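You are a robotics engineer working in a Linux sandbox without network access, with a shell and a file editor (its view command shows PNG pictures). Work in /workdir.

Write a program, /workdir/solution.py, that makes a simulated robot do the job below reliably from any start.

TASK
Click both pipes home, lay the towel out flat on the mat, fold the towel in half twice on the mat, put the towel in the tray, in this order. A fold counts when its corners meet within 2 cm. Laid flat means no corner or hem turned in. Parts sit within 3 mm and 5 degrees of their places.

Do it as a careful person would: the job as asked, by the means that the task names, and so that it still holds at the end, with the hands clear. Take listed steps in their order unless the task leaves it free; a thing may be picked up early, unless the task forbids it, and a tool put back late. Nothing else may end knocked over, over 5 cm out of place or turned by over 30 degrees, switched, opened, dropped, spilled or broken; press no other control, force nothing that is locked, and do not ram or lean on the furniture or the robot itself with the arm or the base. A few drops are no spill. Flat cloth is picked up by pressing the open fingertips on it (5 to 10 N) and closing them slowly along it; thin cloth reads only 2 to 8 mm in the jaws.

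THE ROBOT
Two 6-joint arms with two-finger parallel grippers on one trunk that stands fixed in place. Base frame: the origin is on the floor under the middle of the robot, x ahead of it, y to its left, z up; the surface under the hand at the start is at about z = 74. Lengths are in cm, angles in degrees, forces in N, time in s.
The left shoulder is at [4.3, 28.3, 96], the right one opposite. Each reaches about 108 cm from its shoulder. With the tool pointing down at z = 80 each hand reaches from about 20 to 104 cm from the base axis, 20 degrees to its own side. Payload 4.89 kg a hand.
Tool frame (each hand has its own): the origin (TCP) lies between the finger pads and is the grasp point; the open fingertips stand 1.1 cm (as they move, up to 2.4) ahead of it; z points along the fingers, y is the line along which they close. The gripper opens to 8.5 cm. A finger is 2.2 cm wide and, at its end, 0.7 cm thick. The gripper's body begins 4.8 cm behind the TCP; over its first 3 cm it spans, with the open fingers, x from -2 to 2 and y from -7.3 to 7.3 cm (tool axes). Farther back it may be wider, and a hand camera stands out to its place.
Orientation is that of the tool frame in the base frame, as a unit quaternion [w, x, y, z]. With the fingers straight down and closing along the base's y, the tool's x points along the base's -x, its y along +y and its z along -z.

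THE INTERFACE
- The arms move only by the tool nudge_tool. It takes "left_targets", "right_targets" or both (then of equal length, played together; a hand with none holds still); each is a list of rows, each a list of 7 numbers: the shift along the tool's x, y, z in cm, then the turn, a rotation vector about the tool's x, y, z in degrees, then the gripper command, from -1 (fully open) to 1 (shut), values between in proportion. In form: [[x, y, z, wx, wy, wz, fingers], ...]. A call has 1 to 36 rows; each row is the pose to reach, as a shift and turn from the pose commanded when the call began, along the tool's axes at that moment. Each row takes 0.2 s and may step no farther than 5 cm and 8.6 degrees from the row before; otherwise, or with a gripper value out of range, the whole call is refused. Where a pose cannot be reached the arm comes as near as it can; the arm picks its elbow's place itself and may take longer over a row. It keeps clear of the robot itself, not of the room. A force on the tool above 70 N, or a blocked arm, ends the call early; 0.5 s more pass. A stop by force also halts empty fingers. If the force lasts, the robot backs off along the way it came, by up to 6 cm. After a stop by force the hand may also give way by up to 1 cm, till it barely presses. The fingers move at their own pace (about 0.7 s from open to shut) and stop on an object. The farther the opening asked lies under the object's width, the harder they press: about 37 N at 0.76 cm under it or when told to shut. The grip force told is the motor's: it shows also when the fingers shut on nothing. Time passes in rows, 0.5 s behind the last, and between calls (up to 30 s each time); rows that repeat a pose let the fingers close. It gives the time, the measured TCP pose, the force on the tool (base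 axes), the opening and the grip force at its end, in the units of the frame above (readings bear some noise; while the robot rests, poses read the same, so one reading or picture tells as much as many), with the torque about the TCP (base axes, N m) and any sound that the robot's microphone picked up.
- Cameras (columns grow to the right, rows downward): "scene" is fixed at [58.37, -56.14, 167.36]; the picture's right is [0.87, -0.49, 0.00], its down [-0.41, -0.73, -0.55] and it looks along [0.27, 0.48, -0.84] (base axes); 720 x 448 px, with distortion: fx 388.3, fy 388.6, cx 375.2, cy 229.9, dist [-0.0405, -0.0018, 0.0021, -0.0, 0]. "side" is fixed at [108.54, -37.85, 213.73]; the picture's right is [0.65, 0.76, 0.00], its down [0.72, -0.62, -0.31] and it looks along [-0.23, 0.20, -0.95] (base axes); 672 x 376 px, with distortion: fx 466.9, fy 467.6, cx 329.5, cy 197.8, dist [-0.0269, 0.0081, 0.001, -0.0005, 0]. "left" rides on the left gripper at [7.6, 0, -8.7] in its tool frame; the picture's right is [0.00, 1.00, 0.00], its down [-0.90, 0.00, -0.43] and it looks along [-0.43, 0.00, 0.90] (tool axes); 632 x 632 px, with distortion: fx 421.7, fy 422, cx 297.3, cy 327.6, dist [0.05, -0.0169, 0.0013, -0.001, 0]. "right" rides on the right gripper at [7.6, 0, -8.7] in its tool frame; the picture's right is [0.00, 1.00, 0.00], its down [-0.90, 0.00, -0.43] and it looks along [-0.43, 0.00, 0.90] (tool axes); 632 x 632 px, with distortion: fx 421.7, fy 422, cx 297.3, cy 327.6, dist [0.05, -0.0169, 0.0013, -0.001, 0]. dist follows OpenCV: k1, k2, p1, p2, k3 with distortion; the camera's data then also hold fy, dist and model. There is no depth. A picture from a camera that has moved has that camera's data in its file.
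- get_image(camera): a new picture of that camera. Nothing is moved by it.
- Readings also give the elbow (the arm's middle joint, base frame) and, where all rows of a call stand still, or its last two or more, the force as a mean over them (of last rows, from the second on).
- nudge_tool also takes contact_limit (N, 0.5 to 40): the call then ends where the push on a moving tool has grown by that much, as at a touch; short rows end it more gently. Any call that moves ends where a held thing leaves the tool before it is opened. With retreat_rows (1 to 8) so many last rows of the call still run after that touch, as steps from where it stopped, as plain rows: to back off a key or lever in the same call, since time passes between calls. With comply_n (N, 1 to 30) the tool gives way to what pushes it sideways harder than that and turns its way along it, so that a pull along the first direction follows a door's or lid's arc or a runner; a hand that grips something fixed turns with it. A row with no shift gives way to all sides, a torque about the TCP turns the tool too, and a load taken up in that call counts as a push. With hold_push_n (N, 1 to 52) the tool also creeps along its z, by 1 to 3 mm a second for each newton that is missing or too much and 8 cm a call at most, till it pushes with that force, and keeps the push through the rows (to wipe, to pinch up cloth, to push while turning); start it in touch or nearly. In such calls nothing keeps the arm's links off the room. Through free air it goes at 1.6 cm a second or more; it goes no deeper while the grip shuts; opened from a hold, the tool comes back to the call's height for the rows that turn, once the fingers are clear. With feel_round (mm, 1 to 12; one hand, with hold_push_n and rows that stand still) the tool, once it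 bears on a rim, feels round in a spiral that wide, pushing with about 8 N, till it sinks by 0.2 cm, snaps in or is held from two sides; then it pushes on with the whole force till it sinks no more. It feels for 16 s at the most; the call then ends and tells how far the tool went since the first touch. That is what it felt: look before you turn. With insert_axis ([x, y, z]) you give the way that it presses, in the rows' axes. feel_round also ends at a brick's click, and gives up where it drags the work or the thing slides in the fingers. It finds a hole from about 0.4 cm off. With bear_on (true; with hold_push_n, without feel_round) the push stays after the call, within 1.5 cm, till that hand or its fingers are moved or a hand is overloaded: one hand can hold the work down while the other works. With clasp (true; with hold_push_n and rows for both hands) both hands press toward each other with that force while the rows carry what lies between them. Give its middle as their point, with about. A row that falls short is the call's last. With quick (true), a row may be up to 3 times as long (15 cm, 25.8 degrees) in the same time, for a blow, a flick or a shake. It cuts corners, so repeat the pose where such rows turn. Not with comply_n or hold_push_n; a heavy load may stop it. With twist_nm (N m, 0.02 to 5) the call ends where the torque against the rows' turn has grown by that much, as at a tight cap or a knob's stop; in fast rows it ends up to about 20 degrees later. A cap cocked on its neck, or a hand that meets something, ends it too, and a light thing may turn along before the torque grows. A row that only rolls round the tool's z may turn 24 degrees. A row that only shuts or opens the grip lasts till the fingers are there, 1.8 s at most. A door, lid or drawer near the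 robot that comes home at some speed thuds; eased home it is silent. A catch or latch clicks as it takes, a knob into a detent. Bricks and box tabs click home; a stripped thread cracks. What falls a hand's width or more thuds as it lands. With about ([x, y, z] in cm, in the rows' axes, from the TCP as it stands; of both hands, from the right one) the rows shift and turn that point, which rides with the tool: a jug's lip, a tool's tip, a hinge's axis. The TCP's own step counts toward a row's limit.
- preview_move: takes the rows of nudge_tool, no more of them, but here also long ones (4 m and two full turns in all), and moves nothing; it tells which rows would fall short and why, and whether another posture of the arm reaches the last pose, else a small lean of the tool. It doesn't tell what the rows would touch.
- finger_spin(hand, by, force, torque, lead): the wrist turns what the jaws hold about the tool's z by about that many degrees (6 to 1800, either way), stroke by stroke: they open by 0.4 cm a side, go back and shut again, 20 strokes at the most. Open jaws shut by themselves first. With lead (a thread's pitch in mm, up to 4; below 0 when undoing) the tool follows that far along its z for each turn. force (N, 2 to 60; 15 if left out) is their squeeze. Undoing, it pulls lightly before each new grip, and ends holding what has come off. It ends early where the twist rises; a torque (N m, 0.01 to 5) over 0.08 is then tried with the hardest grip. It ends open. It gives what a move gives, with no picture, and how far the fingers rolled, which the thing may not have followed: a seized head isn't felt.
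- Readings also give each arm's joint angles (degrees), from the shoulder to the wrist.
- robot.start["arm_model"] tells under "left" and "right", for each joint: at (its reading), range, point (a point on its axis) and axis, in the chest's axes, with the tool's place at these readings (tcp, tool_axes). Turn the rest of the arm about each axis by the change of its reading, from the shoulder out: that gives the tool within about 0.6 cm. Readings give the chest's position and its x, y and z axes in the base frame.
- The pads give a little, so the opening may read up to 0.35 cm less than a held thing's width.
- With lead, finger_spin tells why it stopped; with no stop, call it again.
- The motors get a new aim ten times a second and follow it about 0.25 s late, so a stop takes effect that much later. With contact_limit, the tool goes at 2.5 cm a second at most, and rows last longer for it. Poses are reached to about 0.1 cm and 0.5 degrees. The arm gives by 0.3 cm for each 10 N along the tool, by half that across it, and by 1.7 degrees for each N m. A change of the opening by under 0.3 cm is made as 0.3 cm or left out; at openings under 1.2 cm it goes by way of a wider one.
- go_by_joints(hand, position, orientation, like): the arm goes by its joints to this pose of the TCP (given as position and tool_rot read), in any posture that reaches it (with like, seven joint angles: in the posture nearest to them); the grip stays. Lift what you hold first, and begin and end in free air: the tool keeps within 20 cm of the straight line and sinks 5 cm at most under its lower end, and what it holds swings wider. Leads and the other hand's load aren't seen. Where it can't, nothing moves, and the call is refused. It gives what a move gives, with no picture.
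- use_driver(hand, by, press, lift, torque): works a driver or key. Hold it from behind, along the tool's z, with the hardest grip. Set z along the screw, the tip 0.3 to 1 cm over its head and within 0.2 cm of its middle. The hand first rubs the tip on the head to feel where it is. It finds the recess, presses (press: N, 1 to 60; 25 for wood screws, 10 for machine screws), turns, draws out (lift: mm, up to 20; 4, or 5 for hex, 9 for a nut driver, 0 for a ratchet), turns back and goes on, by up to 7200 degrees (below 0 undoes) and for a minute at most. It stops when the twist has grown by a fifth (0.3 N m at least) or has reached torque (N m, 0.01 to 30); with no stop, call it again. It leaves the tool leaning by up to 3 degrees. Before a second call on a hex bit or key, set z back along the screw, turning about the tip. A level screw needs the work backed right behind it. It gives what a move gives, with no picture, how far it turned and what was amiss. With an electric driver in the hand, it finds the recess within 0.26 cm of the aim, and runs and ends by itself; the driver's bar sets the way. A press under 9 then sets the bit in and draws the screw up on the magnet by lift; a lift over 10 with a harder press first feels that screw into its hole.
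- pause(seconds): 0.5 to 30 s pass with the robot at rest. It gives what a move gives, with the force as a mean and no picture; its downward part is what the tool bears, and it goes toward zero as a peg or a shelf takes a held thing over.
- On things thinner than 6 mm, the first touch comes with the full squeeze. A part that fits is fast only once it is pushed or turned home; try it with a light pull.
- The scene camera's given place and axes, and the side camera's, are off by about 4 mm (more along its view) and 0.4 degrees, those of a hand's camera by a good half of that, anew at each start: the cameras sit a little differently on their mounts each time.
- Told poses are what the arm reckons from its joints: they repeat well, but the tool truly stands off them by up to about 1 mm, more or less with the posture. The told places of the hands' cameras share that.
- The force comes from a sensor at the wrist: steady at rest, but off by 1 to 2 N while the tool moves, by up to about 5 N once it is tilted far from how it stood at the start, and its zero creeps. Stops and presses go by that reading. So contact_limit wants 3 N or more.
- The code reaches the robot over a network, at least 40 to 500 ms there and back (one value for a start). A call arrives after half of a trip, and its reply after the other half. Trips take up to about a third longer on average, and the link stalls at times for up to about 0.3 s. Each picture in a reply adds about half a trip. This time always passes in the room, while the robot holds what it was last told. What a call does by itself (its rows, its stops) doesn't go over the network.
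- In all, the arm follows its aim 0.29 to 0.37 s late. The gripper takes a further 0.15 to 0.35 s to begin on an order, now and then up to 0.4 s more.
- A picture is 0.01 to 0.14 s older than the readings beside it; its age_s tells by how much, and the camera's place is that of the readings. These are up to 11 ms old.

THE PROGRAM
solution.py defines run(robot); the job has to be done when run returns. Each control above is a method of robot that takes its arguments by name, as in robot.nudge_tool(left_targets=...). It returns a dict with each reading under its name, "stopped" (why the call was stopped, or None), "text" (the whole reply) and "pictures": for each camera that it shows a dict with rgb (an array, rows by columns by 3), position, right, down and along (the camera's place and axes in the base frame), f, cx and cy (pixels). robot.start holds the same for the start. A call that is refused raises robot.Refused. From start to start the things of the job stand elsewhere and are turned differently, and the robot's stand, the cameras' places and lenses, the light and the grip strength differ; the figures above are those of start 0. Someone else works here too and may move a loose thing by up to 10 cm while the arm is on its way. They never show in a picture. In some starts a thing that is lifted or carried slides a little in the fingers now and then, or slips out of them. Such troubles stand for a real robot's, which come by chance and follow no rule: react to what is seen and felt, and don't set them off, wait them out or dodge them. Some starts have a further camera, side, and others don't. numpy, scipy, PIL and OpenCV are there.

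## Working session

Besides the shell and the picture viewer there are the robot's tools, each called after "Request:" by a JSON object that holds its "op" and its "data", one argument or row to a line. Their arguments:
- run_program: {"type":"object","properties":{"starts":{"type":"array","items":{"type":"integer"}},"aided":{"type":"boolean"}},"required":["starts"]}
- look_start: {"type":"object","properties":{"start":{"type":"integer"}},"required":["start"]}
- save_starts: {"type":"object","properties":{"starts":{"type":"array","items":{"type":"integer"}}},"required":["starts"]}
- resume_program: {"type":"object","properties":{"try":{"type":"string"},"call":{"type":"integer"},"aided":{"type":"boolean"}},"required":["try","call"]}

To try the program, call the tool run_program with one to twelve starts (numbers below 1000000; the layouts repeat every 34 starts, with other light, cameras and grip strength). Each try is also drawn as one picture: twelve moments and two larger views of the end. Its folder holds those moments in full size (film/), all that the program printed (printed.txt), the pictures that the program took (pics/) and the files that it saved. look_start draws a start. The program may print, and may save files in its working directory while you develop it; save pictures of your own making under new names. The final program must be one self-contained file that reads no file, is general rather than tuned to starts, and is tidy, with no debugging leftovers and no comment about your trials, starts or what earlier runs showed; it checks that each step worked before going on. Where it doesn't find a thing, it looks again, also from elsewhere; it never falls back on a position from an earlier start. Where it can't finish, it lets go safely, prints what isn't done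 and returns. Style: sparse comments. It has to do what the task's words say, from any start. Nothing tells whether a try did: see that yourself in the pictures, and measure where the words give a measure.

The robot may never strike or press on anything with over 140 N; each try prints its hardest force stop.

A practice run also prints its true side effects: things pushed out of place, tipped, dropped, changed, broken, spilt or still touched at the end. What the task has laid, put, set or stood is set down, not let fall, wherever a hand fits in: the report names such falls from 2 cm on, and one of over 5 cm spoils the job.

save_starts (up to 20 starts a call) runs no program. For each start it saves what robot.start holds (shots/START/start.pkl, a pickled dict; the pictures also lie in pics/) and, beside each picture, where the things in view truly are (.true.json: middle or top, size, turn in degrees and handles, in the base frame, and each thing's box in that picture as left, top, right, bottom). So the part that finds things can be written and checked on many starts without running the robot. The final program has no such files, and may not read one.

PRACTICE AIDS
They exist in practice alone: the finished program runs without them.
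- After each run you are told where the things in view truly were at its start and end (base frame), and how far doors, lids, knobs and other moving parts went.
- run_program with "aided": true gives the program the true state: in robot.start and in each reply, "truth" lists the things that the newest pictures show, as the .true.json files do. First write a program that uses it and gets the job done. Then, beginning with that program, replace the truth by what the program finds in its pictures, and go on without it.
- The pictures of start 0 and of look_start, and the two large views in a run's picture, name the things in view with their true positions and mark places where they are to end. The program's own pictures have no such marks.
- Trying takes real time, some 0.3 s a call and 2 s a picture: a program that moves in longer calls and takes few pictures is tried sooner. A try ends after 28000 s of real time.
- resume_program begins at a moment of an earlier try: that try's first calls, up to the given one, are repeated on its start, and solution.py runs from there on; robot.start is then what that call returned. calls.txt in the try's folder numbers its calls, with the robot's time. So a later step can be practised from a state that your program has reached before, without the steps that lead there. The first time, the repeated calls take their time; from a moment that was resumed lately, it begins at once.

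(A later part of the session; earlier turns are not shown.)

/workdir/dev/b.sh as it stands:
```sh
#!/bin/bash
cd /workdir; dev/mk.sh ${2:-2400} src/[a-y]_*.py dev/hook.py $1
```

```bash
cd /workdir && cat src/e_towel.py
```

```text
# ---------------------------------------------------------------- towel

HEAP, FLAT, STRIP, SQUARE, STOWED = range(5)


def pair(middle, z, angle, span, pitch=(0, 0), lean=0., gap=0.):
    """Two hands on a line square to `angle`, closing along `angle`, their fingers pointing `lean` degrees that way."""
    poses = {}
    for hand, inward in zip(HANDS, pitch):
        tip = at_height(middle + SIDE[hand] * heading(angle + 90) * span / 2, z)
        poses[hand] = Pose.down(tip, angle - 90 * SIDE[hand], inward, gap).but(lean=lean * heading(angle))
    return poses


def reachable(poses):
    return {hand: in_reach(hand, pose) for hand, pose in poses.items()}


class Folder(Worker):
    CORNER_GAP, FROM_HEM, FROM_SIDE = 2.7, 1.7, 2.0
    EMPTY_HANDED = ((0, 0), (0, 12), (0, -12), (10, 0), (-10, 0))
    PAST_TOWEL = ((9, -14), (9, -22), (9, -6), (2, -14), (14, -14))

    def __init__(self, arms, eyes):
        super().__init__(arms, eyes)
        self.mat = self.shape = self.basin = None
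        self.stage = HEAP

    # ---- looking

    def look_over(self, place, height=108, z=MAT + .2):
        arms = self.arms
        hand = 'left' if self.mat is None or place[1] > 12 else 'right'
        arms.lift_clear(84)
        arms.move({hand: in_reach(hand, Pose.down(at_height(place - (4.5, 0), height))), OTHER[hand]: PARK[OTHER[hand]]}, rest=2)
        view = self.eyes.look(hand)
        if view and self.mat is None:
            self.mat = find_mat(view)
        return view and find_towel(view, z, self.basin)

    def survey(self):
        """Finds the mat and the towel's outline; tells whether both are in sight."""
        first = np.array([79., 0.]) if self.mat is None else self.mat
        for offset in ((0, 0), (0, 30), (0, -25), (-12, 15), (10, 15), (0, 50)):
            shape = self.look_over(first + offset)
            for _ in range(2):
                if shape and not (shape.whole and length(shape.middle - shape.view.hand.tip[:2]) < 14):
                    shape = self.look_over(shape.middle + (2, 0), 104, MAT)
            if shape and self.mat is not None:
                self.shape = shape
                return True
        return False

    def measure(self, long, short, slack):
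        """The towel's corners if it lies as a rectangle of this size, else None."""
        quad = self.shape.quad()
        sides, strays = sides_of(quad), self.shape.strays(quad)
        print('measure', np.round(quad, 1).tolist(), 'sides', np.round(sides, 1), 'diag', round(length(quad[0] - quad[2]), 1),
              round(length(quad[1] - quad[3]), 1), 'strays', np.round(strays, 1), 'area', round(self.shape.area))
        wanted = np.array([long, short] * 2 if sides[0] > sides[1] else [short, long] * 2)
        return quad if np.abs(sides - wanted).max() < slack and max(strays) < slack else None

    def ready(self, long, short, slack):
        """The same, if it also lies on the mat with its long side ahead."""
        quad = self.measure(long, short, slack)
        if quad is None or np.abs(quad - self.mat).max() > MAT_SIZE / 2 - .5:
            return None
        ahead = quad[2] - quad[1]
        return quad if abs(length(ahead) - long) < slack and abs(angle_of(ahead)) < 30 else None

    # ---- handling cloth

    def holds(self, hands=HANDS):
        return all(self.arms.width(hand) > .08 for hand in hands)

    def press(self, poses, newtons, **options):
        arms = self.arms
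        arms.move(each(poses, shift=(0, 0, 5)), each(poses, shift=(0, 0, 1.8)), rest=0)
        for _ in range(2):
            arms.move(each(poses, shift=(0, 0, -1)), step=.5, rest=0, contact_limit=4)
            if all(arms.pose[hand].tip[2] < pose.tip[2] + 1 for hand, pose in poses.items()):
                break
        arms.push(poses, newtons, **options)

    def pinch(self, poses, newtons, way=np.zeros(2), tilt=0., lift=1.6 * UP):
        """Presses the open fingertips on the cloth and shuts them. With `way`, the finger on that side stays put
        and pins the cloth, while the hand tilts so that the other one sweeps every layer up from the mat."""
        arms = self.arms
        self.press(poses, newtons)
        gap = max(pose.gap for pose in poses.values())
        steps = [(g, gap - max(g, .6)) for g in [*np.arange(gap - .35, 1.25, -.35), 0, 0, 0]]
        rows = {hand: [arms.pose[hand].but(gap=g, shift=at_height(shut / 2 * way, 0), lean=tilt * shut / (gap - .6) * way)
                       for g, shut in steps] for hand in poses}
        arms.play(rows, hold_push_n=newtons, insert_axis=arms.downward(poses))
        arms.move({hand: arms.pose[hand].but(shift=lift, gap=0) for hand in poses}, step=.9)
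        for hand in poses:
            arms.adopt(hand)
        arms.show('pinched')
        return self.holds(poses)

    def let_go(self, gap, hands=HANDS):
        """Opens the jaws and draws the fingers out along their length."""
        arms = self.arms
        arms.move({hand: arms.pose[hand].but(gap=gap) for hand in hands}, rest=1)
        arms.move(reachable({hand: arms.pose[hand].but(shift=-4.5 * arms.pose[hand].along) for hand in hands}), step=2.5, rest=0)

    def carry(self, *way, **options):
        self.arms.move(*[reachable(poses) for poses in way], **options)
        self.arms.show('carried')
        return self.holds(way[0])

    def drag_down(self, start, travel, angle, span, pitch, leg, floor, lean):
        """Lowers the hanging cloth so that its hem touches first and is drawn out flat behind the hands."""
        course = ((0, leg + .3, 25), (.43, leg - 1.3, 25), (.67, .62 * leg, 28), (.86, 3.6, .85 * lean), (1, 1.4, lean))
        return self.carry(*[pair(start - share * travel * heading(angle), floor + rise, angle, span, pitch, slant)
                            for share, rise, slant in course], step=2.2)

    def draw_across(self, hand):
        """Lifts the towel by one hand till it hangs free and draws it out across the mat."""
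        arms, way = self.arms, np.array([0., SIDE[hand]])
        arms.lift_clear(84)
        arms.move({hand: in_reach(hand, arms.pose[hand].but(tip=at_height(arms.pose[hand].tip[:2], 104))),
                   OTHER[hand]: PARK[OTHER[hand]]}, step=3, rest=0)
        start = self.mat + (-1, 5) - 17 * way
        course = ((6, 41, 0), (0, 41, 0), (0, 37, 5), (14, 24, 15), (28, 10, 25), (36, 3.5, 25), (38, 1.8, 15))
        self.carry(*[{hand: Pose.down(at_height(start + ahead * way, MAT + rise), gap=0).but(lean=-lean * way)}
                     for ahead, rise, lean in course], step=3)
        self.let_go(5, [hand])

    def put_down(self):
        """Lays down whatever the hands still hold of the towel."""
        arms = self.arms
        holding = [hand for hand in HANDS if arms.pose[hand].gap == 0 and self.holds([hand])]
        if len(holding) == 1 and arms.pose[holding[0]].tip[2] > MAT + 6:
            return self.draw_across(holding[0])
        if holding:
            low = {hand: arms.pose[hand].but(tip=at_height(arms.pose[hand].tip[:2], MAT + 1.5)) for hand in holding}
            arms.move(reachable(low), step=2, contact_limit=8)
            self.let_go(4, holding)

    # ---- laying out

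    def corner_pose(self, hand, corner):
        hem, side = corner.edge[hand], corner.edge[OTHER[hand]]
        tip = at_height(corner.at + self.FROM_HEM * side + self.FROM_SIDE * hem, TABLE + .2)
        options = [Pose.down(tip, angle_of(side), pitch, self.CORNER_GAP) for pitch in range(22, 42, 3)]
        usable = [p for p in options if spare_reach(hand, p.raised(6)) > 1.5 and abs(angle_of(side)) < 135]
        return usable[0] if usable else None

    def sight_corner(self, hand, corner):
        """Hovers over the corner and finds it again from close by."""
        for _ in range(3):
            pose = self.corner_pose(hand, corner)
            if pose is None:
                return None
            side = corner.edge[OTHER[hand]]
            hover = in_reach(hand, pose.but(shift=at_height(4 * side, 9), gap=WIDE, lean=-12 * side))
            self.arms.go(hand, hover)
            shape = find_towel(self.eyes.look(hand), TABLE + .3, self.basin)
            alike = [c for c in (shape.corners() if shape else []) if c.edge[hand] @ corner.edge[hand] > .6]
            seen = min(alike, key=lambda c: length(c.at - corner.at), default=None)
            print(' corner', hand, corner.at.round(1), seen and (seen.at.round(1), round(angle_of(seen.edge[OTHER[hand]])), seen.run))
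            if seen is None or length(seen.at - corner.at) > 5:
                return None
            moved, corner = length(seen.at - corner.at), seen
            if moved < 1.5:
                break
        return corner

    def take_corner(self, hand, corner):
        for _ in range(2):
            corner = corner and self.sight_corner(hand, corner)
            pose = corner and self.corner_pose(hand, corner)
            if not pose:
                return False
            if self.pinch({hand: pose}, 7):
                return True
        return False

    def open_pleat(self, hand, corner):
        """Holds the corner down while the other hand draws the hem tight."""
        arms, other = self.arms, OTHER[hand]
        hem, side = corner.edge[hand], corner.edge[other]
        spot = corner.at + 1.3 * side + hem
        held = arms.pose[other]
        out = lambda distance: in_reach(other, held.but(tip=at_height(spot + distance * hem, TABLE + 4)))
        self.press({hand: in_reach(hand, Pose.down(at_height(spot, TABLE + .1), angle_of(side), 0, 0))}, 7, bear_on=True)
        arms.go(other, held.raised(2.5), out(TOWEL - 9.5), step=2, rest=0)
        arms.go(other, out(TOWEL - 2), step=.5, rest=0, contact_limit=3)
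        arms.show('taut')
        arms.go(other, arms.pose[other].but(shift=at_height(-2 * hem, -1.5)), rest=0)
        arms.go(hand, arms.pose[hand].raised(3), step=1.5, rest=0)

    def hang(self, x, z, pitch, span):
        return {hand: Pose.down((self.mat[0] + x, self.mat[1] + SIDE[hand] * span / 2, z), 0, pitch, 0) for hand in HANDS}

    def spread(self, corners):
        """Takes the towel by two neighbouring corners and draws it out on the mat."""
        arms = self.arms
        first, second = sorted(HANDS, key=lambda hand: -min(corners[hand].run[hand], 7) + .1 * SIDE[hand])
        arms.move({second: PARK[second], first: arms.pose[first].but(tip=at_height(
            corners[first].at + (-6, 12 * SIDE[first]), 94))}, rest=0)
        if not self.take_corner(first, corners[first]):
            return False
        corner = corners[second]
        if corner.run[second] < 5.5:
            corner = self.sight_corner(second, corner)
            if corner:
                self.open_pleat(second, corner)
        if not self.take_corner(second, corner):
            return False
        top = MAT + TOWEL + 2.7
        span = TOWEL - 2 * self.FROM_SIDE - self.CORNER_GAP - 2
        if not self.carry(each(arms.pose, shift=(0, -2, 13)), self.hang(1, top, 30, span), step=3):
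            return False
        arms.move(reachable(self.hang(1, top, 30, span + 7)), step=.25, rest=0, contact_limit=3)
        span = length(arms.pose['left'].tip - arms.pose['right'].tip) - .8
        print('span', round(span, 1))
        if not (self.carry(self.hang(18, top - 1, 35, span), step=3, rest=3) and self.carry(
                self.hang(15, top - 6, 30, span), self.hang(-5, MAT + 8.7, 25, span), self.hang(-10, MAT + 2.2, 25, span),
                self.hang(-11.5, MAT + 1.1, 25, span), step=2.5, rest=0)):
            return False
        arms.move(self.hang(-12, MAT + .2, 25, span - .6), step=.5, rest=0, contact_limit=3)
        arms.push(HANDS, 5)
        rows = {hand: [arms.pose[hand].but(gap=gap, shift=(0, SIDE[hand] * gap * .55, 0))
                       for gap in (1.3, 1.3, 1.65, 2, 2.35, 2.7, 3.05, 3.4)] for hand in HANDS}
        arms.play(rows, hold_push_n=5, insert_axis=arms.downward(HANDS))
        arms.move(each(arms.pose, shift=(0, 0, 2)), step=.7, rest=0)
        return True

    def stretch(self, quad, index):
        """Presses two opposite corners and draws them apart till the diagonal has its length."""
        ends = dict(zip(HANDS, sorted(quad[[index, index + 2]], key=lambda c: -c[1])))
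        way = unit(ends['left'] - ends['right'])
        pull = float(np.clip((TOWEL * 2 ** .5 + .9 - length(ends['left'] - ends['right'])) / 2, .5, 1.6))
        poses = reachable({hand: Pose.down(at_height(end - SIDE[hand] * 1.7 * way, MAT + .1), wrap(angle_of(way) + 90, 180), 0, 0)
                           for hand, end in ends.items()})
        self.arms.move(reachable(each(poses, shift=(0, 0, 12))), rest=0)
        self.press(poses, 4)
        apart = {hand: pose.but(shift=at_height(SIDE[hand] * pull * way, 0)) for hand, pose in self.arms.pose.items()}
        self.arms.move(apart, step=.25, hold_push_n=4, insert_axis=self.arms.downward(HANDS))
        self.arms.show('stretched')
        self.arms.move(each(self.arms.pose, shift=(0, 0, 2)), step=.7, rest=0)

    def smooth(self):
        """Squares up a towel that lies open; gives its corners once it is flat."""
        for tries_left in (2, 1, 0):
            quad = self.measure(TOWEL, TOWEL, 2.5)
            if quad is None:
                return None
            diagonals = [length(quad[i] - quad[i + 2]) for i in (0, 1)]
            if not tries_left or (abs(diagonals[0] - diagonals[1]) < .7 and self.shape.strays(quad)[0] < .9):
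                break
            self.stretch(quad, int(np.argmin(diagonals)))
            if not self.survey():
                return None
        return self.ready(TOWEL, TOWEL, 1.4)

    def shake_out(self, attempt):
        """Pinches the towel near a corner, or else near its edge, and draws it across the mat."""
        shape = self.shape
        spots = [(c.at, unit(c.edge['left'] + c.edge['right'])) for c in sorted(shape.corners(), key=lambda c: c.doubt)]
        tips = sorted(shape.points[::40], key=lambda p: -length(p - shape.middle))[:3]
        spots = [(at, way) for at, way in spots + [(p, unit(shape.middle - p)) for p in tips] if 58 < at[0] < 98]
        at, way = spots[attempt % min(len(spots), 3)] if spots else (shape.middle, heading(0))
        self.pull_out(at + 3.3 * way, wrap(angle_of(way), 180), TABLE + .3)

    def pull_out(self, spot, yaw, z):
        hand = 'left' if spot[1] > self.mat[1] else 'right'
        pose = in_reach(hand, Pose.down(at_height(spot, z), yaw, 0, 3.2))
        self.arms.move({hand: in_reach(hand, pose.raised(16)), OTHER[hand]: PARK[OTHER[hand]]}, rest=0)
        if self.pinch({hand: pose}, 7):
            self.draw_across(hand)

    def lay_out(self, attempt):
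        pairs = [p for p in self.shape.neighbours() if all(self.corner_pose(hand, p[hand]) for hand in HANDS)]
        print('# lay out', attempt, 'pairs', len(pairs), 'area', round(self.shape.area))
        if pairs:
            self.spread(pairs[0])
        else:
            self.shake_out(attempt)

    # ---- folding

    def lies_as(self, quad):
        """Whether the outline near the right hand is still where it was."""
        view, near = self.eyes.look('right'), self.arms.pose['right'].tip[:2]
        border = [(a + share * (b - a), left_of(unit(b - a))) for a, b in zip(quad, np.roll(quad, -1, 0))
                  for share in np.linspace(.1, .9, 17)]
        wrong = [view.sample(view.shows[colour], [at_height(point + depth * inward, MAT) for point, inward in border
                                                 if length(point - near) < 12] or [at_height(near, MAT)])
                 for colour, depth in (('mat', 1), ('white', -1.2))]
        print('lies_as', [(int(np.nansum(w)), int(np.isfinite(w).sum())) for w in wrong])
        return np.nansum(wrong) <= .1 * np.isfinite(wrong).sum()

    def approach(self, quad, poses):
        wide = {hand: pose.but(shift=at_height(4 * unit(pose.tip[:2] - poses[OTHER[hand]].tip[:2]), 13)) for hand, pose in poses.items()}
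        self.arms.move(reachable(wide), reachable(each(poses, shift=(0, 0, 6))))
        return self.lies_as(quad)

    def held_span(self):
        return length(self.arms.pose['left'].tip - self.arms.pose['right'].tip)

    def fold_once(self, quad):
        """Pinches the middle line, lifts it till both halves hang and lays them down as a strip that points ahead."""
        left, right = (quad[0] + quad[3]) / 2, (quad[1] + quad[2]) / 2
        middle, angle, gap = (left + right) / 2, angle_of(left - right) - 90.5, 4
        poses = pair(middle, MAT + .1, angle, length(left - right) - 4, gap=gap)
        if not (self.approach(quad, poses) and self.pinch(poses, 7)):
            return
        span, leg = self.held_span(), (TOWEL - gap) / 2
        start = self.mat + (-1.7, -16.5)
        turning = [pair(middle + share * (start - middle), MAT + leg + 3, angle - share * (90 + angle), span, lean=28 * share)
                   for share in np.linspace(0, 1, 5)]
        if self.carry(*turning, step=2.2, rest=2) and self.drag_down(start, 20, -90, span, (0, 0), leg, MAT, 42):
            self.let_go(1.5)

    def fold_again(self, quad):
        """Carries the near end of the strip over onto the far end."""
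        arms, depth, gap = self.arms, 2.3, 3.
        near, far = quad[:2].mean(0), quad[2:].mean(0)
        way, first, last = unit(far - near), angle_of(quad[0] - quad[1]) - 90, angle_of(quad[3] - quad[2]) - 90
        poses = pair(near + (depth - gap / 2) * way, MAT + .1, first, length(quad[0] - quad[1]) - 4.4, (25, 0), 6, gap)
        if not self.approach(quad, poses):
            return
        held = self.pinch(poses, 9, heading(first), 6, at_height(2.5 * way, 3.5))
        span = self.held_span()
        held = held and self.carry(pair(near + 9.4 * way, MAT + 8.5, first, span, (25, 0), 5), step=1.8)
        if not held or self.left_behind(quad[1], way):
            arms.move(*[each(poses, shift=at_height(ahead * way, rise), lean=25 * way, gap=0) for ahead, rise in ((3, 4), (1, 1.2))], step=1.5)
            return self.let_go(2.6)
        if not self.carry(pair(far - 13.3 * way, MAT + 10.4, angle_of(way), span, (27, 5)),
                          pair(far - 7.8 * way, MAT + 8, last, span, (28, 10), -4),
                          pair(far - 4.5 * way, MAT + 5.5, last, span, (28, 10), -6), step=1.8):
            return
        view, across = self.eyes.look('right'), unit(quad[3] - quad[2])
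        far = (far - way * self.edge_shift(view, quad[2], across, -way, np.arange(1.5, 6, .5))
               + across * self.edge_shift(view, quad[2], -way, across, np.arange(1.5, 3.6, .4)))
        self.carry(pair(far - (depth - .6) * way, MAT + 2, last, span, (28, 10), -6), step=1.5)
        arms.move(each(arms.pose, gap=gap, shift=at_height(1.2 * way, 0)), rows=4, rest=2)
        arms.move(*[reachable(each(arms.pose, shift=at_height(ahead * way, rise))) for ahead, rise in ((.5, 2.5), (-2, 9))], step=1.5, rest=0)

    def left_behind(self, corner, way):
        """Whether a layer still lies where the lifted end has been."""
        view = self.eyes.look('right')
        places = [at_height(corner + along * way + across * left_of(way), MAT + .1)
                  for along in np.arange(1, 5.1, .5) for across in np.arange(.5, 4, .5)]
        cloth = view.sample(view.shows['white'] | view.shows['blue'], places)
        print('left behind', np.nansum(cloth), np.isfinite(cloth).sum())
        return np.nansum(cloth) > 5

    def edge_shift(self, view, corner, along, inward, distances):
        """How far an edge has moved inward, close to its corner."""
        depths, shifts = np.arange(-2.5, 3, .1), []
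        for distance in distances:
            places = [at_height(corner + distance * along + depth * inward, MAT + .5) for depth in depths]
            cloth = view.sample(view.shows['white'] | view.shows['blue'], places)
            if cloth[0] == 0 and (cloth == 1).any():
                shifts.append(depths[np.argmax(cloth == 1)])
        print('# shift', np.round(shifts, 1))
        return float(np.median(shifts)) if len(shifts) > 2 else 0.

    def top_offset(self, quad):
        """How far the top layer's free corner lies from the outline's."""
        middle, angle, shown = self.shape.view.cross(quad.mean(0), MAT + .6)
        offset = middle + TOWEL / 4 * (heading(angle) - heading(angle + 90)) - quad[2]
        print('# top', offset.round(1), angle, round(shown, 2))
        return length(offset) if shown > .88 else np.inf

    # ---- putting away

    def sight_basin(self, offsets):
        """Finds the tray's basin by its two pipes."""
        arms = self.arms
        for offset in offsets:
            pose = Pose.down(at_height(self.basin[0] + offset, 101), gap=arms.pose['right'].gap)
            arms.move({'left': PARK['left'], 'right': in_reach('right', pose)}, step=3, rest=2)
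            view = self.eyes.look('right')
            basin = view.basin()
            print('# basin', basin and np.round([*basin[0], basin[1]], 1))
            if basin:
                self.basin = basin
                return view
        raise GiveUp('the tray is not in sight')

    def over_basin(self, across, rise, lean=0., gap=0.):
        middle, angle = self.basin
        tip = at_height(middle + 1.3 * heading(angle) + across * heading(angle + 90), TRAY_FLOOR + rise)
        return {'right': Pose.down(tip, angle, 0, gap).but(lean=lean * heading(angle + 90))}

    def tray_unmoved(self):
        middle, angle = self.basin
        pipe = middle + SOCKETS_TO_BASIN * heading(angle) - SOCKET_SPACING / 2 * heading(angle + 90)
        return nearest(self.eyes.look('right').pipes(), pipe, 1.2) is not None

    def stow(self, quad):
        """Takes the folded towel by its open side and lays it in the tray; tells whether it got there."""
        arms, over, depth, gap = self.arms, self.over_basin, 4.8, 5.5
        self.sight_basin(self.EMPTY_HANDED)
        ahead = unit(quad[2] - quad[1])
        way, leg = left_of(ahead), TOWEL / 2 - depth + .5
        grip = Pose.down(at_height(quad[1:3].mean(0) + ahead + (depth - gap / 2) * way, MAT + .1), angle_of(ahead), 0, gap).but(lean=4 * way)
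        arms.go('right', in_reach('right', grip.raised(14)), in_reach('right', grip.raised(8)))
        if not (self.lies_as(quad) and self.pinch({'right': grip}, 12, way, 4, at_height(2 * way, 4))
                and self.carry({'right': arms.pose['right'].but(shift=at_height(5 * way, 15))}, step=2.2, rest=0)):
            return False
        for looks_left in (2, 1, 0):
            if not self.carry(over(8, 19), over(8, leg + 7), step=2.5, rest=3):
                return False
            if not looks_left or self.tray_unmoved():
                break
            self.sight_basin(self.PAST_TOWEL)
        self.carry(over(8, leg + .5, 5), over(4.5, leg - 1, 15), over(1, .62 * leg, 20), over(-2.4, 3, 15), over(-3.3, 1.8, 10), step=1.5)
        arms.move(over(-3.3, 1.8, 10, 6), rest=3)
        arms.move(over(-3.8, 5, 10, 6), over(-3.8, 10, 5, 6), step=1.5, rest=0)
        return True

    def lies_in_tray(self):
        view = self.sight_basin(self.EMPTY_HANDED)
        basin, angle = self.basin
        middle, _, shown = view.cross(basin, TRAY_FLOOR + .6)
        offset = np.abs([(middle - basin) @ heading(angle + side) for side in (0, 90)])
        print('# in tray', offset.round(1), round(shown, 2))
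        return shown > .8 and offset.max() < 4

    # ---- the steps in their order

    def advance(self, attempt):
        """Does the next step for the towel as it is seen to lie; starts over where a step has come undone."""
        if self.stage >= STRIP and (quad := self.ready(TOWEL / 2, TOWEL / 2, 2.2)) is not None and self.top_offset(quad) < 2.2:
            self.stage = SQUARE
            if self.stow(quad) and self.lies_in_tray():
                self.stage = STOWED
        elif self.stage >= FLAT and (quad := self.ready(TOWEL, TOWEL / 2, 1.6)) is not None:
            self.stage = STRIP
            self.fold_again(quad)
        elif (quad := self.smooth()) is not None:
            self.stage = FLAT
            self.fold_once(quad)
        else:
            self.stage = HEAP
            self.lay_out(attempt)

    def run(self, basin):
        self.basin, unseen = basin, 0
        for attempt in range(30):
            if self.survey():
                self.advance(attempt)
            elif self.stage == SQUARE and (unseen := unseen + 1) < 4:
                self.pull_out(self.basin[0] + 3 * heading(120 * unseen), 0, TRAY_FLOOR + .2)
            else:
                raise GiveUp('the towel or the mat is not in sight')
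            if self.stage == STOWED:
                return
            self.put_down()
        raise GiveUp('the towel does not come to lie as it should')
```

```bash
cd /workdir && dev/b.sh dev/none.py 2400 && cat dev/mk.sh dev/dog.py dev/s.py && wc -l solution.py && grep -n "truth" solution.py
```

```text
#!/bin/bash
# usage: mk.sh seconds files...
w=$1; shift
( echo "WATCH=$w"; cat /workdir/dev/dog.py; cat "$@" ) > /workdir/solution.py
python3 -m py_compile /workdir/solution.py && ! grep -n "while " /workdir/solution.py | grep -v '#' | grep -E "^\s*[0-9]+:\s*while "
import os, threading
def _bark():
    say('WATCHDOG', flush=True); os._exit(3)
_dog = threading.Timer(WATCH, _bark); _dog.daemon = True; _dog.start()
import builtins
_log = open('log.txt', 'w', buffering=1)
say = builtins.print
def print(*a, **k): builtins.print(*a, file=_log)
"""Short summary of the towel stages of a run: s.py 036"""
import sys,glob,re,ast,numpy as np
for d in sorted(glob.glob(f'/workdir/runs/{sys.argv[1]}_start*')):
    if len(sys.argv)>2 and d.split('start')[-1] not in sys.argv[2:]: continue
    out=[]; C=None; stage=0
    for l in open(d+'/log.txt'):
        m=re.search(r"towel \((\[\[.*?\]\])",l)
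        if m: C=np.array(ast.literal_eval(m.group(1)))
        if m:
            D=[np.linalg.norm(C[i]-C[j]) for i,j in ((0,1),(1,2),(2,3),(3,0),(0,2),(1,3))]
        if l.startswith('measure'):
            a=float(l.split('area')[1]); st=re.search(r'strays \[(.*?)\]',l).group(1)
            if a>700: t=f'flat(d{D[4]-D[5]:.1f} s{st})'
            elif a>380: t=f'strip({D[1]:.1f},{D[3]:.1f} dx{C[2,0]-C[1,0]:.1f} dy{C[2,1]-C[1,1]:.1f})'
            elif max(D)>20: t='heap'
            else: t=f'sq(max{max(D):.1f} '+' '.join(f'{v[0]:.1f},{v[1]:.1f}' for v in (C-C[3])[:3])+')'
            if not out or out[-1]!=t: out.append(t)
        if l.startswith('pinched'): out.append('w'+'/'.join(re.findall(r' w([\d.]+)',l)))
        if l.startswith('span'): out.append(l.strip())
        if l.startswith('left behind') and float(l.split()[2])>0: out.append('LB'+l.split()[2])
        if l.startswith('lies_as') and re.search(r'\([1-9]',l): out.append(l.strip())
        if 'NOT ARR' in l: out.append(l.strip()[:130])
        if 'HEARD' in l and 'snap' not in l: out.append(l.strip()[:100])
        if l.startswith('#'): out.append(l.strip()[:100])
    print(d.split('start')[-1],*out,f'END(max{max(D):.1f})')
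1269 solution.py
1250:    for t in self.last.get('truth', []):
```

Request:
{"op": "run_program", "data": {
  "starts": [128,129,130,131,132,133],
  "aided": true
}}

```text
start 128: the program ran to its end; ended at 768 s after 408 calls; force stops 2, the hardest at 72 N; side effects: wick on the floor; picture: runs/055_start128/film.png
truly, at the start (base frame, cm): overflow pipe middle [96.4, -25.8, 76.6], turned 173.0 degrees; overflow pipe middle [95.6, -32.8, 76.6], turned 173.0 degrees; towel middle [77.6, 34.7, 75.7], its own corners [[74.4, 43.0, 74.1], [81.9, 38.4, 74.1], [79.9, 20.9, 74.5], [66.4, 36.4, 74.2]], 32% lying open; mat top [79.0, 1.7, 74.3], turned -90.0 degrees; wet tray top [73.2, -32.8, 74.4], turned -90.0 degrees; tray middle [76.0, -32.8, 75.4], turned -90.0 degrees
truly, at the end (base frame, cm): overflow pipe middle [87.0, -27.7, 76.4], turned 173.0 degrees; overflow pipe middle [87.0, -37.7, 76.4], turned 173.0 degrees; towel middle [53.1, 6.8, 1.4], its own corners [[61.0, 19.1, 0.7], [53.8, 1.1, 0.9], [41.3, 8.9, 0.1], [63.9, 4.7, 0.3]], 30% lying open; mat top [79.0, 1.7, 74.3], turned -90.0 degrees; wet tray top [73.1, -32.7, 74.4], turned -90.0 degrees; tray middle [76.0, -32.7, 75.4], turned -90.0 degrees; pipe holder middle [96.0, -29.3, 74.8], turned -97.0 degrees
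Stopped: the towel does not come to lie as it should. Not done: lay the towel out flat, fold it twice, put it in the tray.

start 129: the program ran to its end; ended at 251 s after 137 calls; force stops 0; side effects: none; picture: runs/055_start129/film.png
truly, at the start (base frame, cm): overflow pipe middle [95.1, -23.8, 76.6], turned -180.0 degrees; overflow pipe middle [95.2, -30.8, 76.6], turned -180.0 degrees; towel middle [77.6, 34.7, 75.7], its own corners [[74.4, 43.0, 74.1], [81.9, 38.4, 74.1], [79.9, 20.9, 74.5], [66.4, 36.3, 74.2]], 32% lying open; mat top [79.0, 1.7, 74.3], turned -90.0 degrees; wet tray top [73.1, -32.8, 74.4], turned -90.0 degrees; tray middle [76.0, -32.8, 75.4], turned -90.0 degrees; pipe holder middle [95.2, -27.3, 74.8], turned -90.0 degrees
truly, at the end (base frame, cm): overflow pipe middle [87.1, -27.7, 76.4], turned -179.0 degrees; overflow pipe middle [87.1, -37.7, 76.4], turned -180.0 degrees; towel middle [73.6, -33.1, 74.9], its own corners [[81.0, -39.7, 74.6], [80.4, -40.1, 74.6], [79.1, -40.1, 75.0], [80.8, -39.6, 74.5]], 25% lying open; mat top [79.0, 1.7, 74.3], turned -90.0 degrees; wet tray top [73.2, -32.8, 74.4], turned -90.0 degrees; tray middle [76.1, -32.8, 75.4], turned -90.0 degrees; pipe holder middle [95.2, -27.3, 74.8], turned -90.0 degrees

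start 130: the program ran to its end; ended at 293 s after 150 calls; force stops 0; side effects: none; picture: runs/055_start130/film.png
truly, at the start (base frame, cm): overflow pipe middle [94.9, -30.5, 76.6], turned -177.0 degrees; overflow pipe middle [95.3, -37.5, 76.6], turned -177.0 degrees; towel middle [77.6, 34.7, 75.7], its own corners [[74.4, 43.0, 74.1], [81.9, 38.4, 74.1], [79.9, 20.9, 74.5], [66.4, 36.4, 74.2]], 32% lying open; mat top [79.0, 1.7, 74.3], turned -90.0 degrees; wet tray top [73.2, -32.8, 74.4], turned -90.0 degrees; tray middle [76.0, -32.8, 75.4], turned -90.0 degrees
truly, at the end (base frame, cm): overflow pipe middle [86.9, -27.8, 76.4], turned -165.0 degrees; overflow pipe middle [86.9, -37.8, 76.4], turned -177.0 degrees; towel middle [73.2, -33.5, 75.0], its own corners [[79.6, -40.3, 74.7], [80.3, -40.3, 74.7], [79.9, -40.0, 75.5], [79.0, -40.3, 74.5]], 26% lying open; mat top [79.0, 1.7, 74.3], turned -90.0 degrees; wet tray top [73.0, -32.8, 74.4], turned -90.0 degrees; tray middle [75.9, -32.8, 75.4], turned -90.0 degrees; pipe holder middle [95.1, -34.0, 74.8], turned -87.0 degrees

start 131: the program ran to its end; ended at 293 s after 160 calls; force stops 0; side effects: none; picture: runs/055_start131/film.png
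truly, at the start (base frame, cm): overflow pipe middle [94.7, -25.7, 76.6], turned -178.0 degrees; overflow pipe middle [94.9, -32.7, 76.6], turned -178.0 degrees; towel middle [77.6, 34.7, 75.7], its own corners [[74.4, 43.0, 74.1], [81.9, 38.4, 74.1], [79.9, 20.9, 74.5], [66.4, 36.3, 74.2]], 32% lying open; mat top [79.0, 1.7, 74.3], turned -90.0 degrees; wet tray top [73.1, -32.8, 74.4], turned -90.0 degrees; tray middle [76.0, -32.8, 75.4], turned -90.0 degrees; pipe holder middle [94.8, -29.2, 74.8], turned -88.0 degrees
truly, at the end (base frame, cm): overflow pipe middle [87.1, -27.8, 76.4], turned -178.0 degrees; overflow pipe middle [87.1, -37.8, 76.4], turned -178.0 degrees; towel middle [73.2, -32.2, 74.9], its own corners [[79.8, -39.6, 74.6], [80.3, -39.3, 74.7], [79.7, -39.1, 75.9], [79.7, -39.5, 74.5]], 27% lying open; mat top [79.0, 1.7, 74.3], turned -90.0 degrees; wet tray top [73.2, -32.8, 74.4], turned -90.0 degrees; tray middle [76.1, -32.8, 75.4], turned -90.0 degrees; pipe holder middle [94.8, -29.2, 74.8], turned -88.0 degrees; leaflet middle [111.9, -23.1, 87.3], turned -93.0 degrees

start 132: the program ran to its end; ended at 294 s after 139 calls; force stops 0; side effects: none; picture: runs/055_start132/film.png
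truly, at the start (base frame, cm): overflow pipe middle [97.6, -29.1, 76.6], turned 172.0 degrees; overflow pipe middle [96.7, -36.0, 76.6], turned 172.0 degrees; towel middle [77.6, 34.7, 75.7], its own corners [[74.4, 43.0, 74.1], [81.9, 38.4, 74.1], [79.9, 20.9, 74.5], [66.4, 36.3, 74.2]], 32% lying open; mat top [79.0, 1.7, 74.3], turned -90.0 degrees; wet tray top [73.1, -32.8, 74.4], turned -90.0 degrees
truly, at the end (base frame, cm): overflow pipe middle [87.0, -27.8, 76.4], turned 172.0 degrees; overflow pipe middle [87.0, -37.8, 76.4], turned 172.0 degrees; towel middle [73.3, -33.5, 74.9], its own corners [[80.2, -40.3, 74.7], [80.4, -40.3, 74.8], [79.4, -40.4, 75.6], [80.1, -40.3, 74.5]], 26% lying open; mat top [79.0, 1.7, 74.3], turned -90.0 degrees; wet tray top [73.2, -32.8, 74.4], turned -90.0 degrees; tray middle [76.0, -32.8, 75.4], turned -90.0 degrees; pipe holder middle [97.2, -32.5, 74.8], turned -98.0 degrees

start 133: the program ran to its end; ended at 263 s after 145 calls; force stops 0; side effects: none; picture: runs/055_start133/film.png
truly, at the start (base frame, cm): overflow pipe middle [95.2, -25.6, 76.6], turned 171.0 degrees; overflow pipe middle [94.2, -32.6, 76.6], turned 171.0 degrees; towel middle [77.6, 34.7, 75.7], its own corners [[74.4, 43.0, 74.1], [81.9, 38.4, 74.1], [79.9, 20.9, 74.5], [66.4, 36.4, 74.2]], 32% lying open; mat top [79.0, 1.7, 74.3], turned -90.0 degrees; wet tray top [73.2, -32.8, 74.4], turned -90.0 degrees; tray middle [76.0, -32.8, 75.4], turned -90.0 degrees
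truly, at the end (base frame, cm): overflow pipe middle [87.0, -27.8, 76.4], turned 171.0 degrees; overflow pipe middle [87.0, -37.8, 76.4], turned 171.0 degrees; towel middle [73.3, -33.5, 74.9], its own corners [[80.6, -40.2, 74.5], [80.5, -40.4, 74.6], [79.5, -40.3, 75.0], [79.8, -40.0, 74.5]], 26% lying open; mat top [79.0, 1.7, 74.3], turned -90.0 degrees; wet tray top [73.2, -32.8, 74.4], turned -90.0 degrees; tray middle [76.0, -32.8, 75.4], turned -90.0 degrees; pipe holder middle [94.7, -29.1, 74.8], turned -99.0 degrees; leaflet middle [109.9, -33.7, 87.3], turned -91.0 degrees
```

```bash
cd /workdir && python3 dev/s.py 055 | cut -c1-2500
```

```text
128 heap # lay out 0 pairs 1 area 276 w0.23 w0.23/0.23 span 23.5 flat(d2.4 s0.8 0.6) flat(d0.5 s0.4 0.5) w0.23/0.23 strip(0.3,0.7 dx-0.1 dy0.1) w0.17/0.2 LB14.0 strip(1.1,0.6 dx-0.1 dy0.8) NOT ARRIVED 227.8 stopped in row 5 (left hand): the held thing left the tool; the commanded pose is now the measured one {'left':  w0.17/0.2 sq(max5.1 0.0,-0.4 -0.9,4.5 -2.2,4.2) # lay out 4 pairs 4 area 248 w0.2 NOT ARRIVED 267.8 None {'left': [0.9, 0.2, 2.7]} NOT ARRIVED 268.7 None {'left': [0.8, 0.2, 5.6]} NOT ARRIVED 269.6 None {'left': [0.8, 0.2, 5.6]} NOT ARRIVED 275.0 stopped in row 3 (right hand): the force on the tool passed its limit at 70 N (the readings are from after the s w0.0/0.2 NOT ARRIVED 277.9 None {'left': [0.7, 0.1, 3.2]} NOT ARRIVED 278.8 None {'left': [0.7, 0.1, 6.0]} NOT ARRIVED 279.7 None {'left': [0.7, 0.1, 6.0]} w0.0/0.2 NOT ARRIVED 289.1 None {'right': [0.3, -0.9, -1.6]} NOT ARRIVED 290.3 None {'left': [-0.2, -0.1, 2.3], 'right': [-0.2, -0.5, -0.7]} NOT ARRIVED 291.3 stopped in row 2 (left hand): the force on the tool passed its limit at 72 N (the readings are from after the st sq(max5.3 0.3,-0.2 0.9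,5.1 -0.4,4.6) # lay out 5 pairs 4 area 250 w0.26 w0.26/0.26 span 21.8 heap # lay out 6 pairs 2 area 238 w0.2 w0.2/0.2 span 26.5 heap # lay out 7 pairs 1 area 299 w0.17 heap # lay out 8 pairs 1 area 303 heap # lay out 9 pairs 1 area 302 heap # lay out 10 pairs 1 area 302 heap # lay out 11 pairs 1 area 302 heap # lay out 12 pairs 1 area 302 heap # lay out 13 pairs 1 area 302 heap # lay out 14 pairs 1 area 302 heap # lay out 15 pairs 1 area 303 heap # lay out 16 pairs 1 area 303 heap # lay out 17 pairs 1 area 303 heap # lay out 18 pairs 1 area 303 heap # lay out 19 pairs 1 area 303 heap # lay out 20 pairs 1 area 303 heap # lay out 21 pairs 1 area 303 heap # lay out 22 pairs 1 area 303 heap # lay out 23 pairs 1 area 303 heap # lay out 24 pairs 1 area 303 heap # lay out 25 pairs 1 area 302 heap # lay out 26 pairs 1 area 302 heap # lay out 27 pairs 1 area 302 w0.23 heap # lay out 28 pairs 3 area 166 w0.23 heap # lay out 29 pairs 3 area 164 w0.0 w0.36 NOT ARRIVED 762.6 None {'right': [-2.2, -36.4, 11.2]} NOT ARRIVED 766.6 None {'left': [-0.7, 1.3, -3.5]} END(max21.4)
129 heap # lay out 0 pairs 2 area 267 w0.25 w0.25/0.25 span 23.5 flat(d2.3 s0.5 0.3) flat(d0.4 s0.4 0.3) w0.19/0.25 strip(0.7,0.6 dx-0.3 dy0.5) w0.15/0.25 # shift [-0.2 -0.2 -0.2 -0.2 -0.2 -0.2 -0.2 -0.2 -0.2] # shift [ 0.   0.  -0.1 -0.1 -0.2 -0.1] sq(max1.8 0.0,-0.3 -0.5,-0.5 -1.7,-0.5) # top [-1.5 -0.7] -2 1.0 # basin [ 73.2 -32.7   0. ] w0.71 # basin [ 73.1 -33.    0.9] # in tray [0.2 0.3] 1.0 END(max2.0)
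130 heap # lay out 0 pairs 1 area 277 w0.2 w0.16/0.2 span 23.1 flat(d2.3 s0.8 0.3) flat(d1.1 s0.4 0.3) flat(d0.7 s0.4 0.2) w0.24/0.24 strip(0.6,0.4 dx-0.4 dy0.4) w0.16/0.28 # shift [-0.2 -0.2 -0.1 -0.1 -0.1 -0.1 -0.1  0.   0. ] # shift [0.2 0.2 0.2 0.2 0.1 0.1] sq(max1.2 0.2,-0.1 0.8,0.2 0.2,0.8) # top [-0.4 -0.2] 4 1.0 # basin [ 73.3 -33.1   1. ] w0.72 # basin [ 73.4 -32.9  -0. ] # in tray [0.1 0.7] 1.0 END(max1.4)
131 heap # lay out 0 pairs 2 area 268 w0.2 w0.31/0.2 span 22.0 flat(d2.7 s1.1 0.6) flat(d0.8 s0.5 0.4) w0.23/0.23 strip(0.7,0.5 dx-0.6 dy0.4) w0.2/0.2 LB6.0 strip(1.0,0.5 dx-0.2 dy1.0) w0.23/0.23 # shift [ 0.2  0.2  0.1  0.1  0.1  0.   0.   0.  -0.1] # shift [-0.1 -0.1 -0.1 -0.1 -0.1 -0.2] sq(max1.6 0.2,-0.1 0.8,0.4 0.1,1.3) # top [-0.2  0.6] -4 1.0 # basin [ 73.1 -33.1   0.9] w1.13 # basin [ 73.2 -33.   -0.2] # basin [ 73.2 -33.   -0.1] # basin [ 73.1 -33.2   1.1] # in tray [0.1 1. ] 1.0 END(max1.5)
132 heap # lay out 0 pairs 2 area 267 w0.19 w0.23/0.19 span 22.3 flat(d1.7 s0.8 0.5) flat(d0.3 s0.4 0.3) w0.23/0.23 strip(0.7,0.6 dx-0.2 dy0.3) w0.19/0.23 # shift [-0.8 -0.7 -0.6 -0.6 -0.6 -0.6 -0.6 -0.6 -0.6] # shift [0.2 0.2 0.2 0.2 0.2 0.2] sq(max1.3 -0.1,-0.3 0.1,0.0 -1.1,0.1) # top [-1.1 -0.3] 4 1.0 # basin [ 73.1 -33.1   1. ] w0.8 # basin [ 73.1 -33.1   0.8] # in tray [0.3 0.5] 1.0 END(max1.3)
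133 heap # lay out 0 pairs 1 area 272 w0.16 w0.28/0.16 span 23.0 flat(d2.5 s1.4 0.7) flat(d1.1 s0.6 0.4) w0.24/0.24 strip(0.7,0.6 dx-0.5 dy0.4) w0.16/0.24 # shift [-0.2 -0.2 -0.1 -0.1 -0.1  0.   0.   0.   0. ] # shift [ 0.2  0.1  0.1  0.  -0.1 -0.1] sq(max1.4 0.4,-0.2 0.3,-0.5 -0.8,0.0) # top [-0.9 -0.6] 6 1.0 # basin [ 73.2 -32.9   1.1] w0.72 # basin [ 73.1 -32.8   0.1] # basin [ 73.1 -32.8   0.2] # basin [ 73.1 -32.7   0.1] # in tray [0.1 0.8] 1.0 END(max1.2)
```

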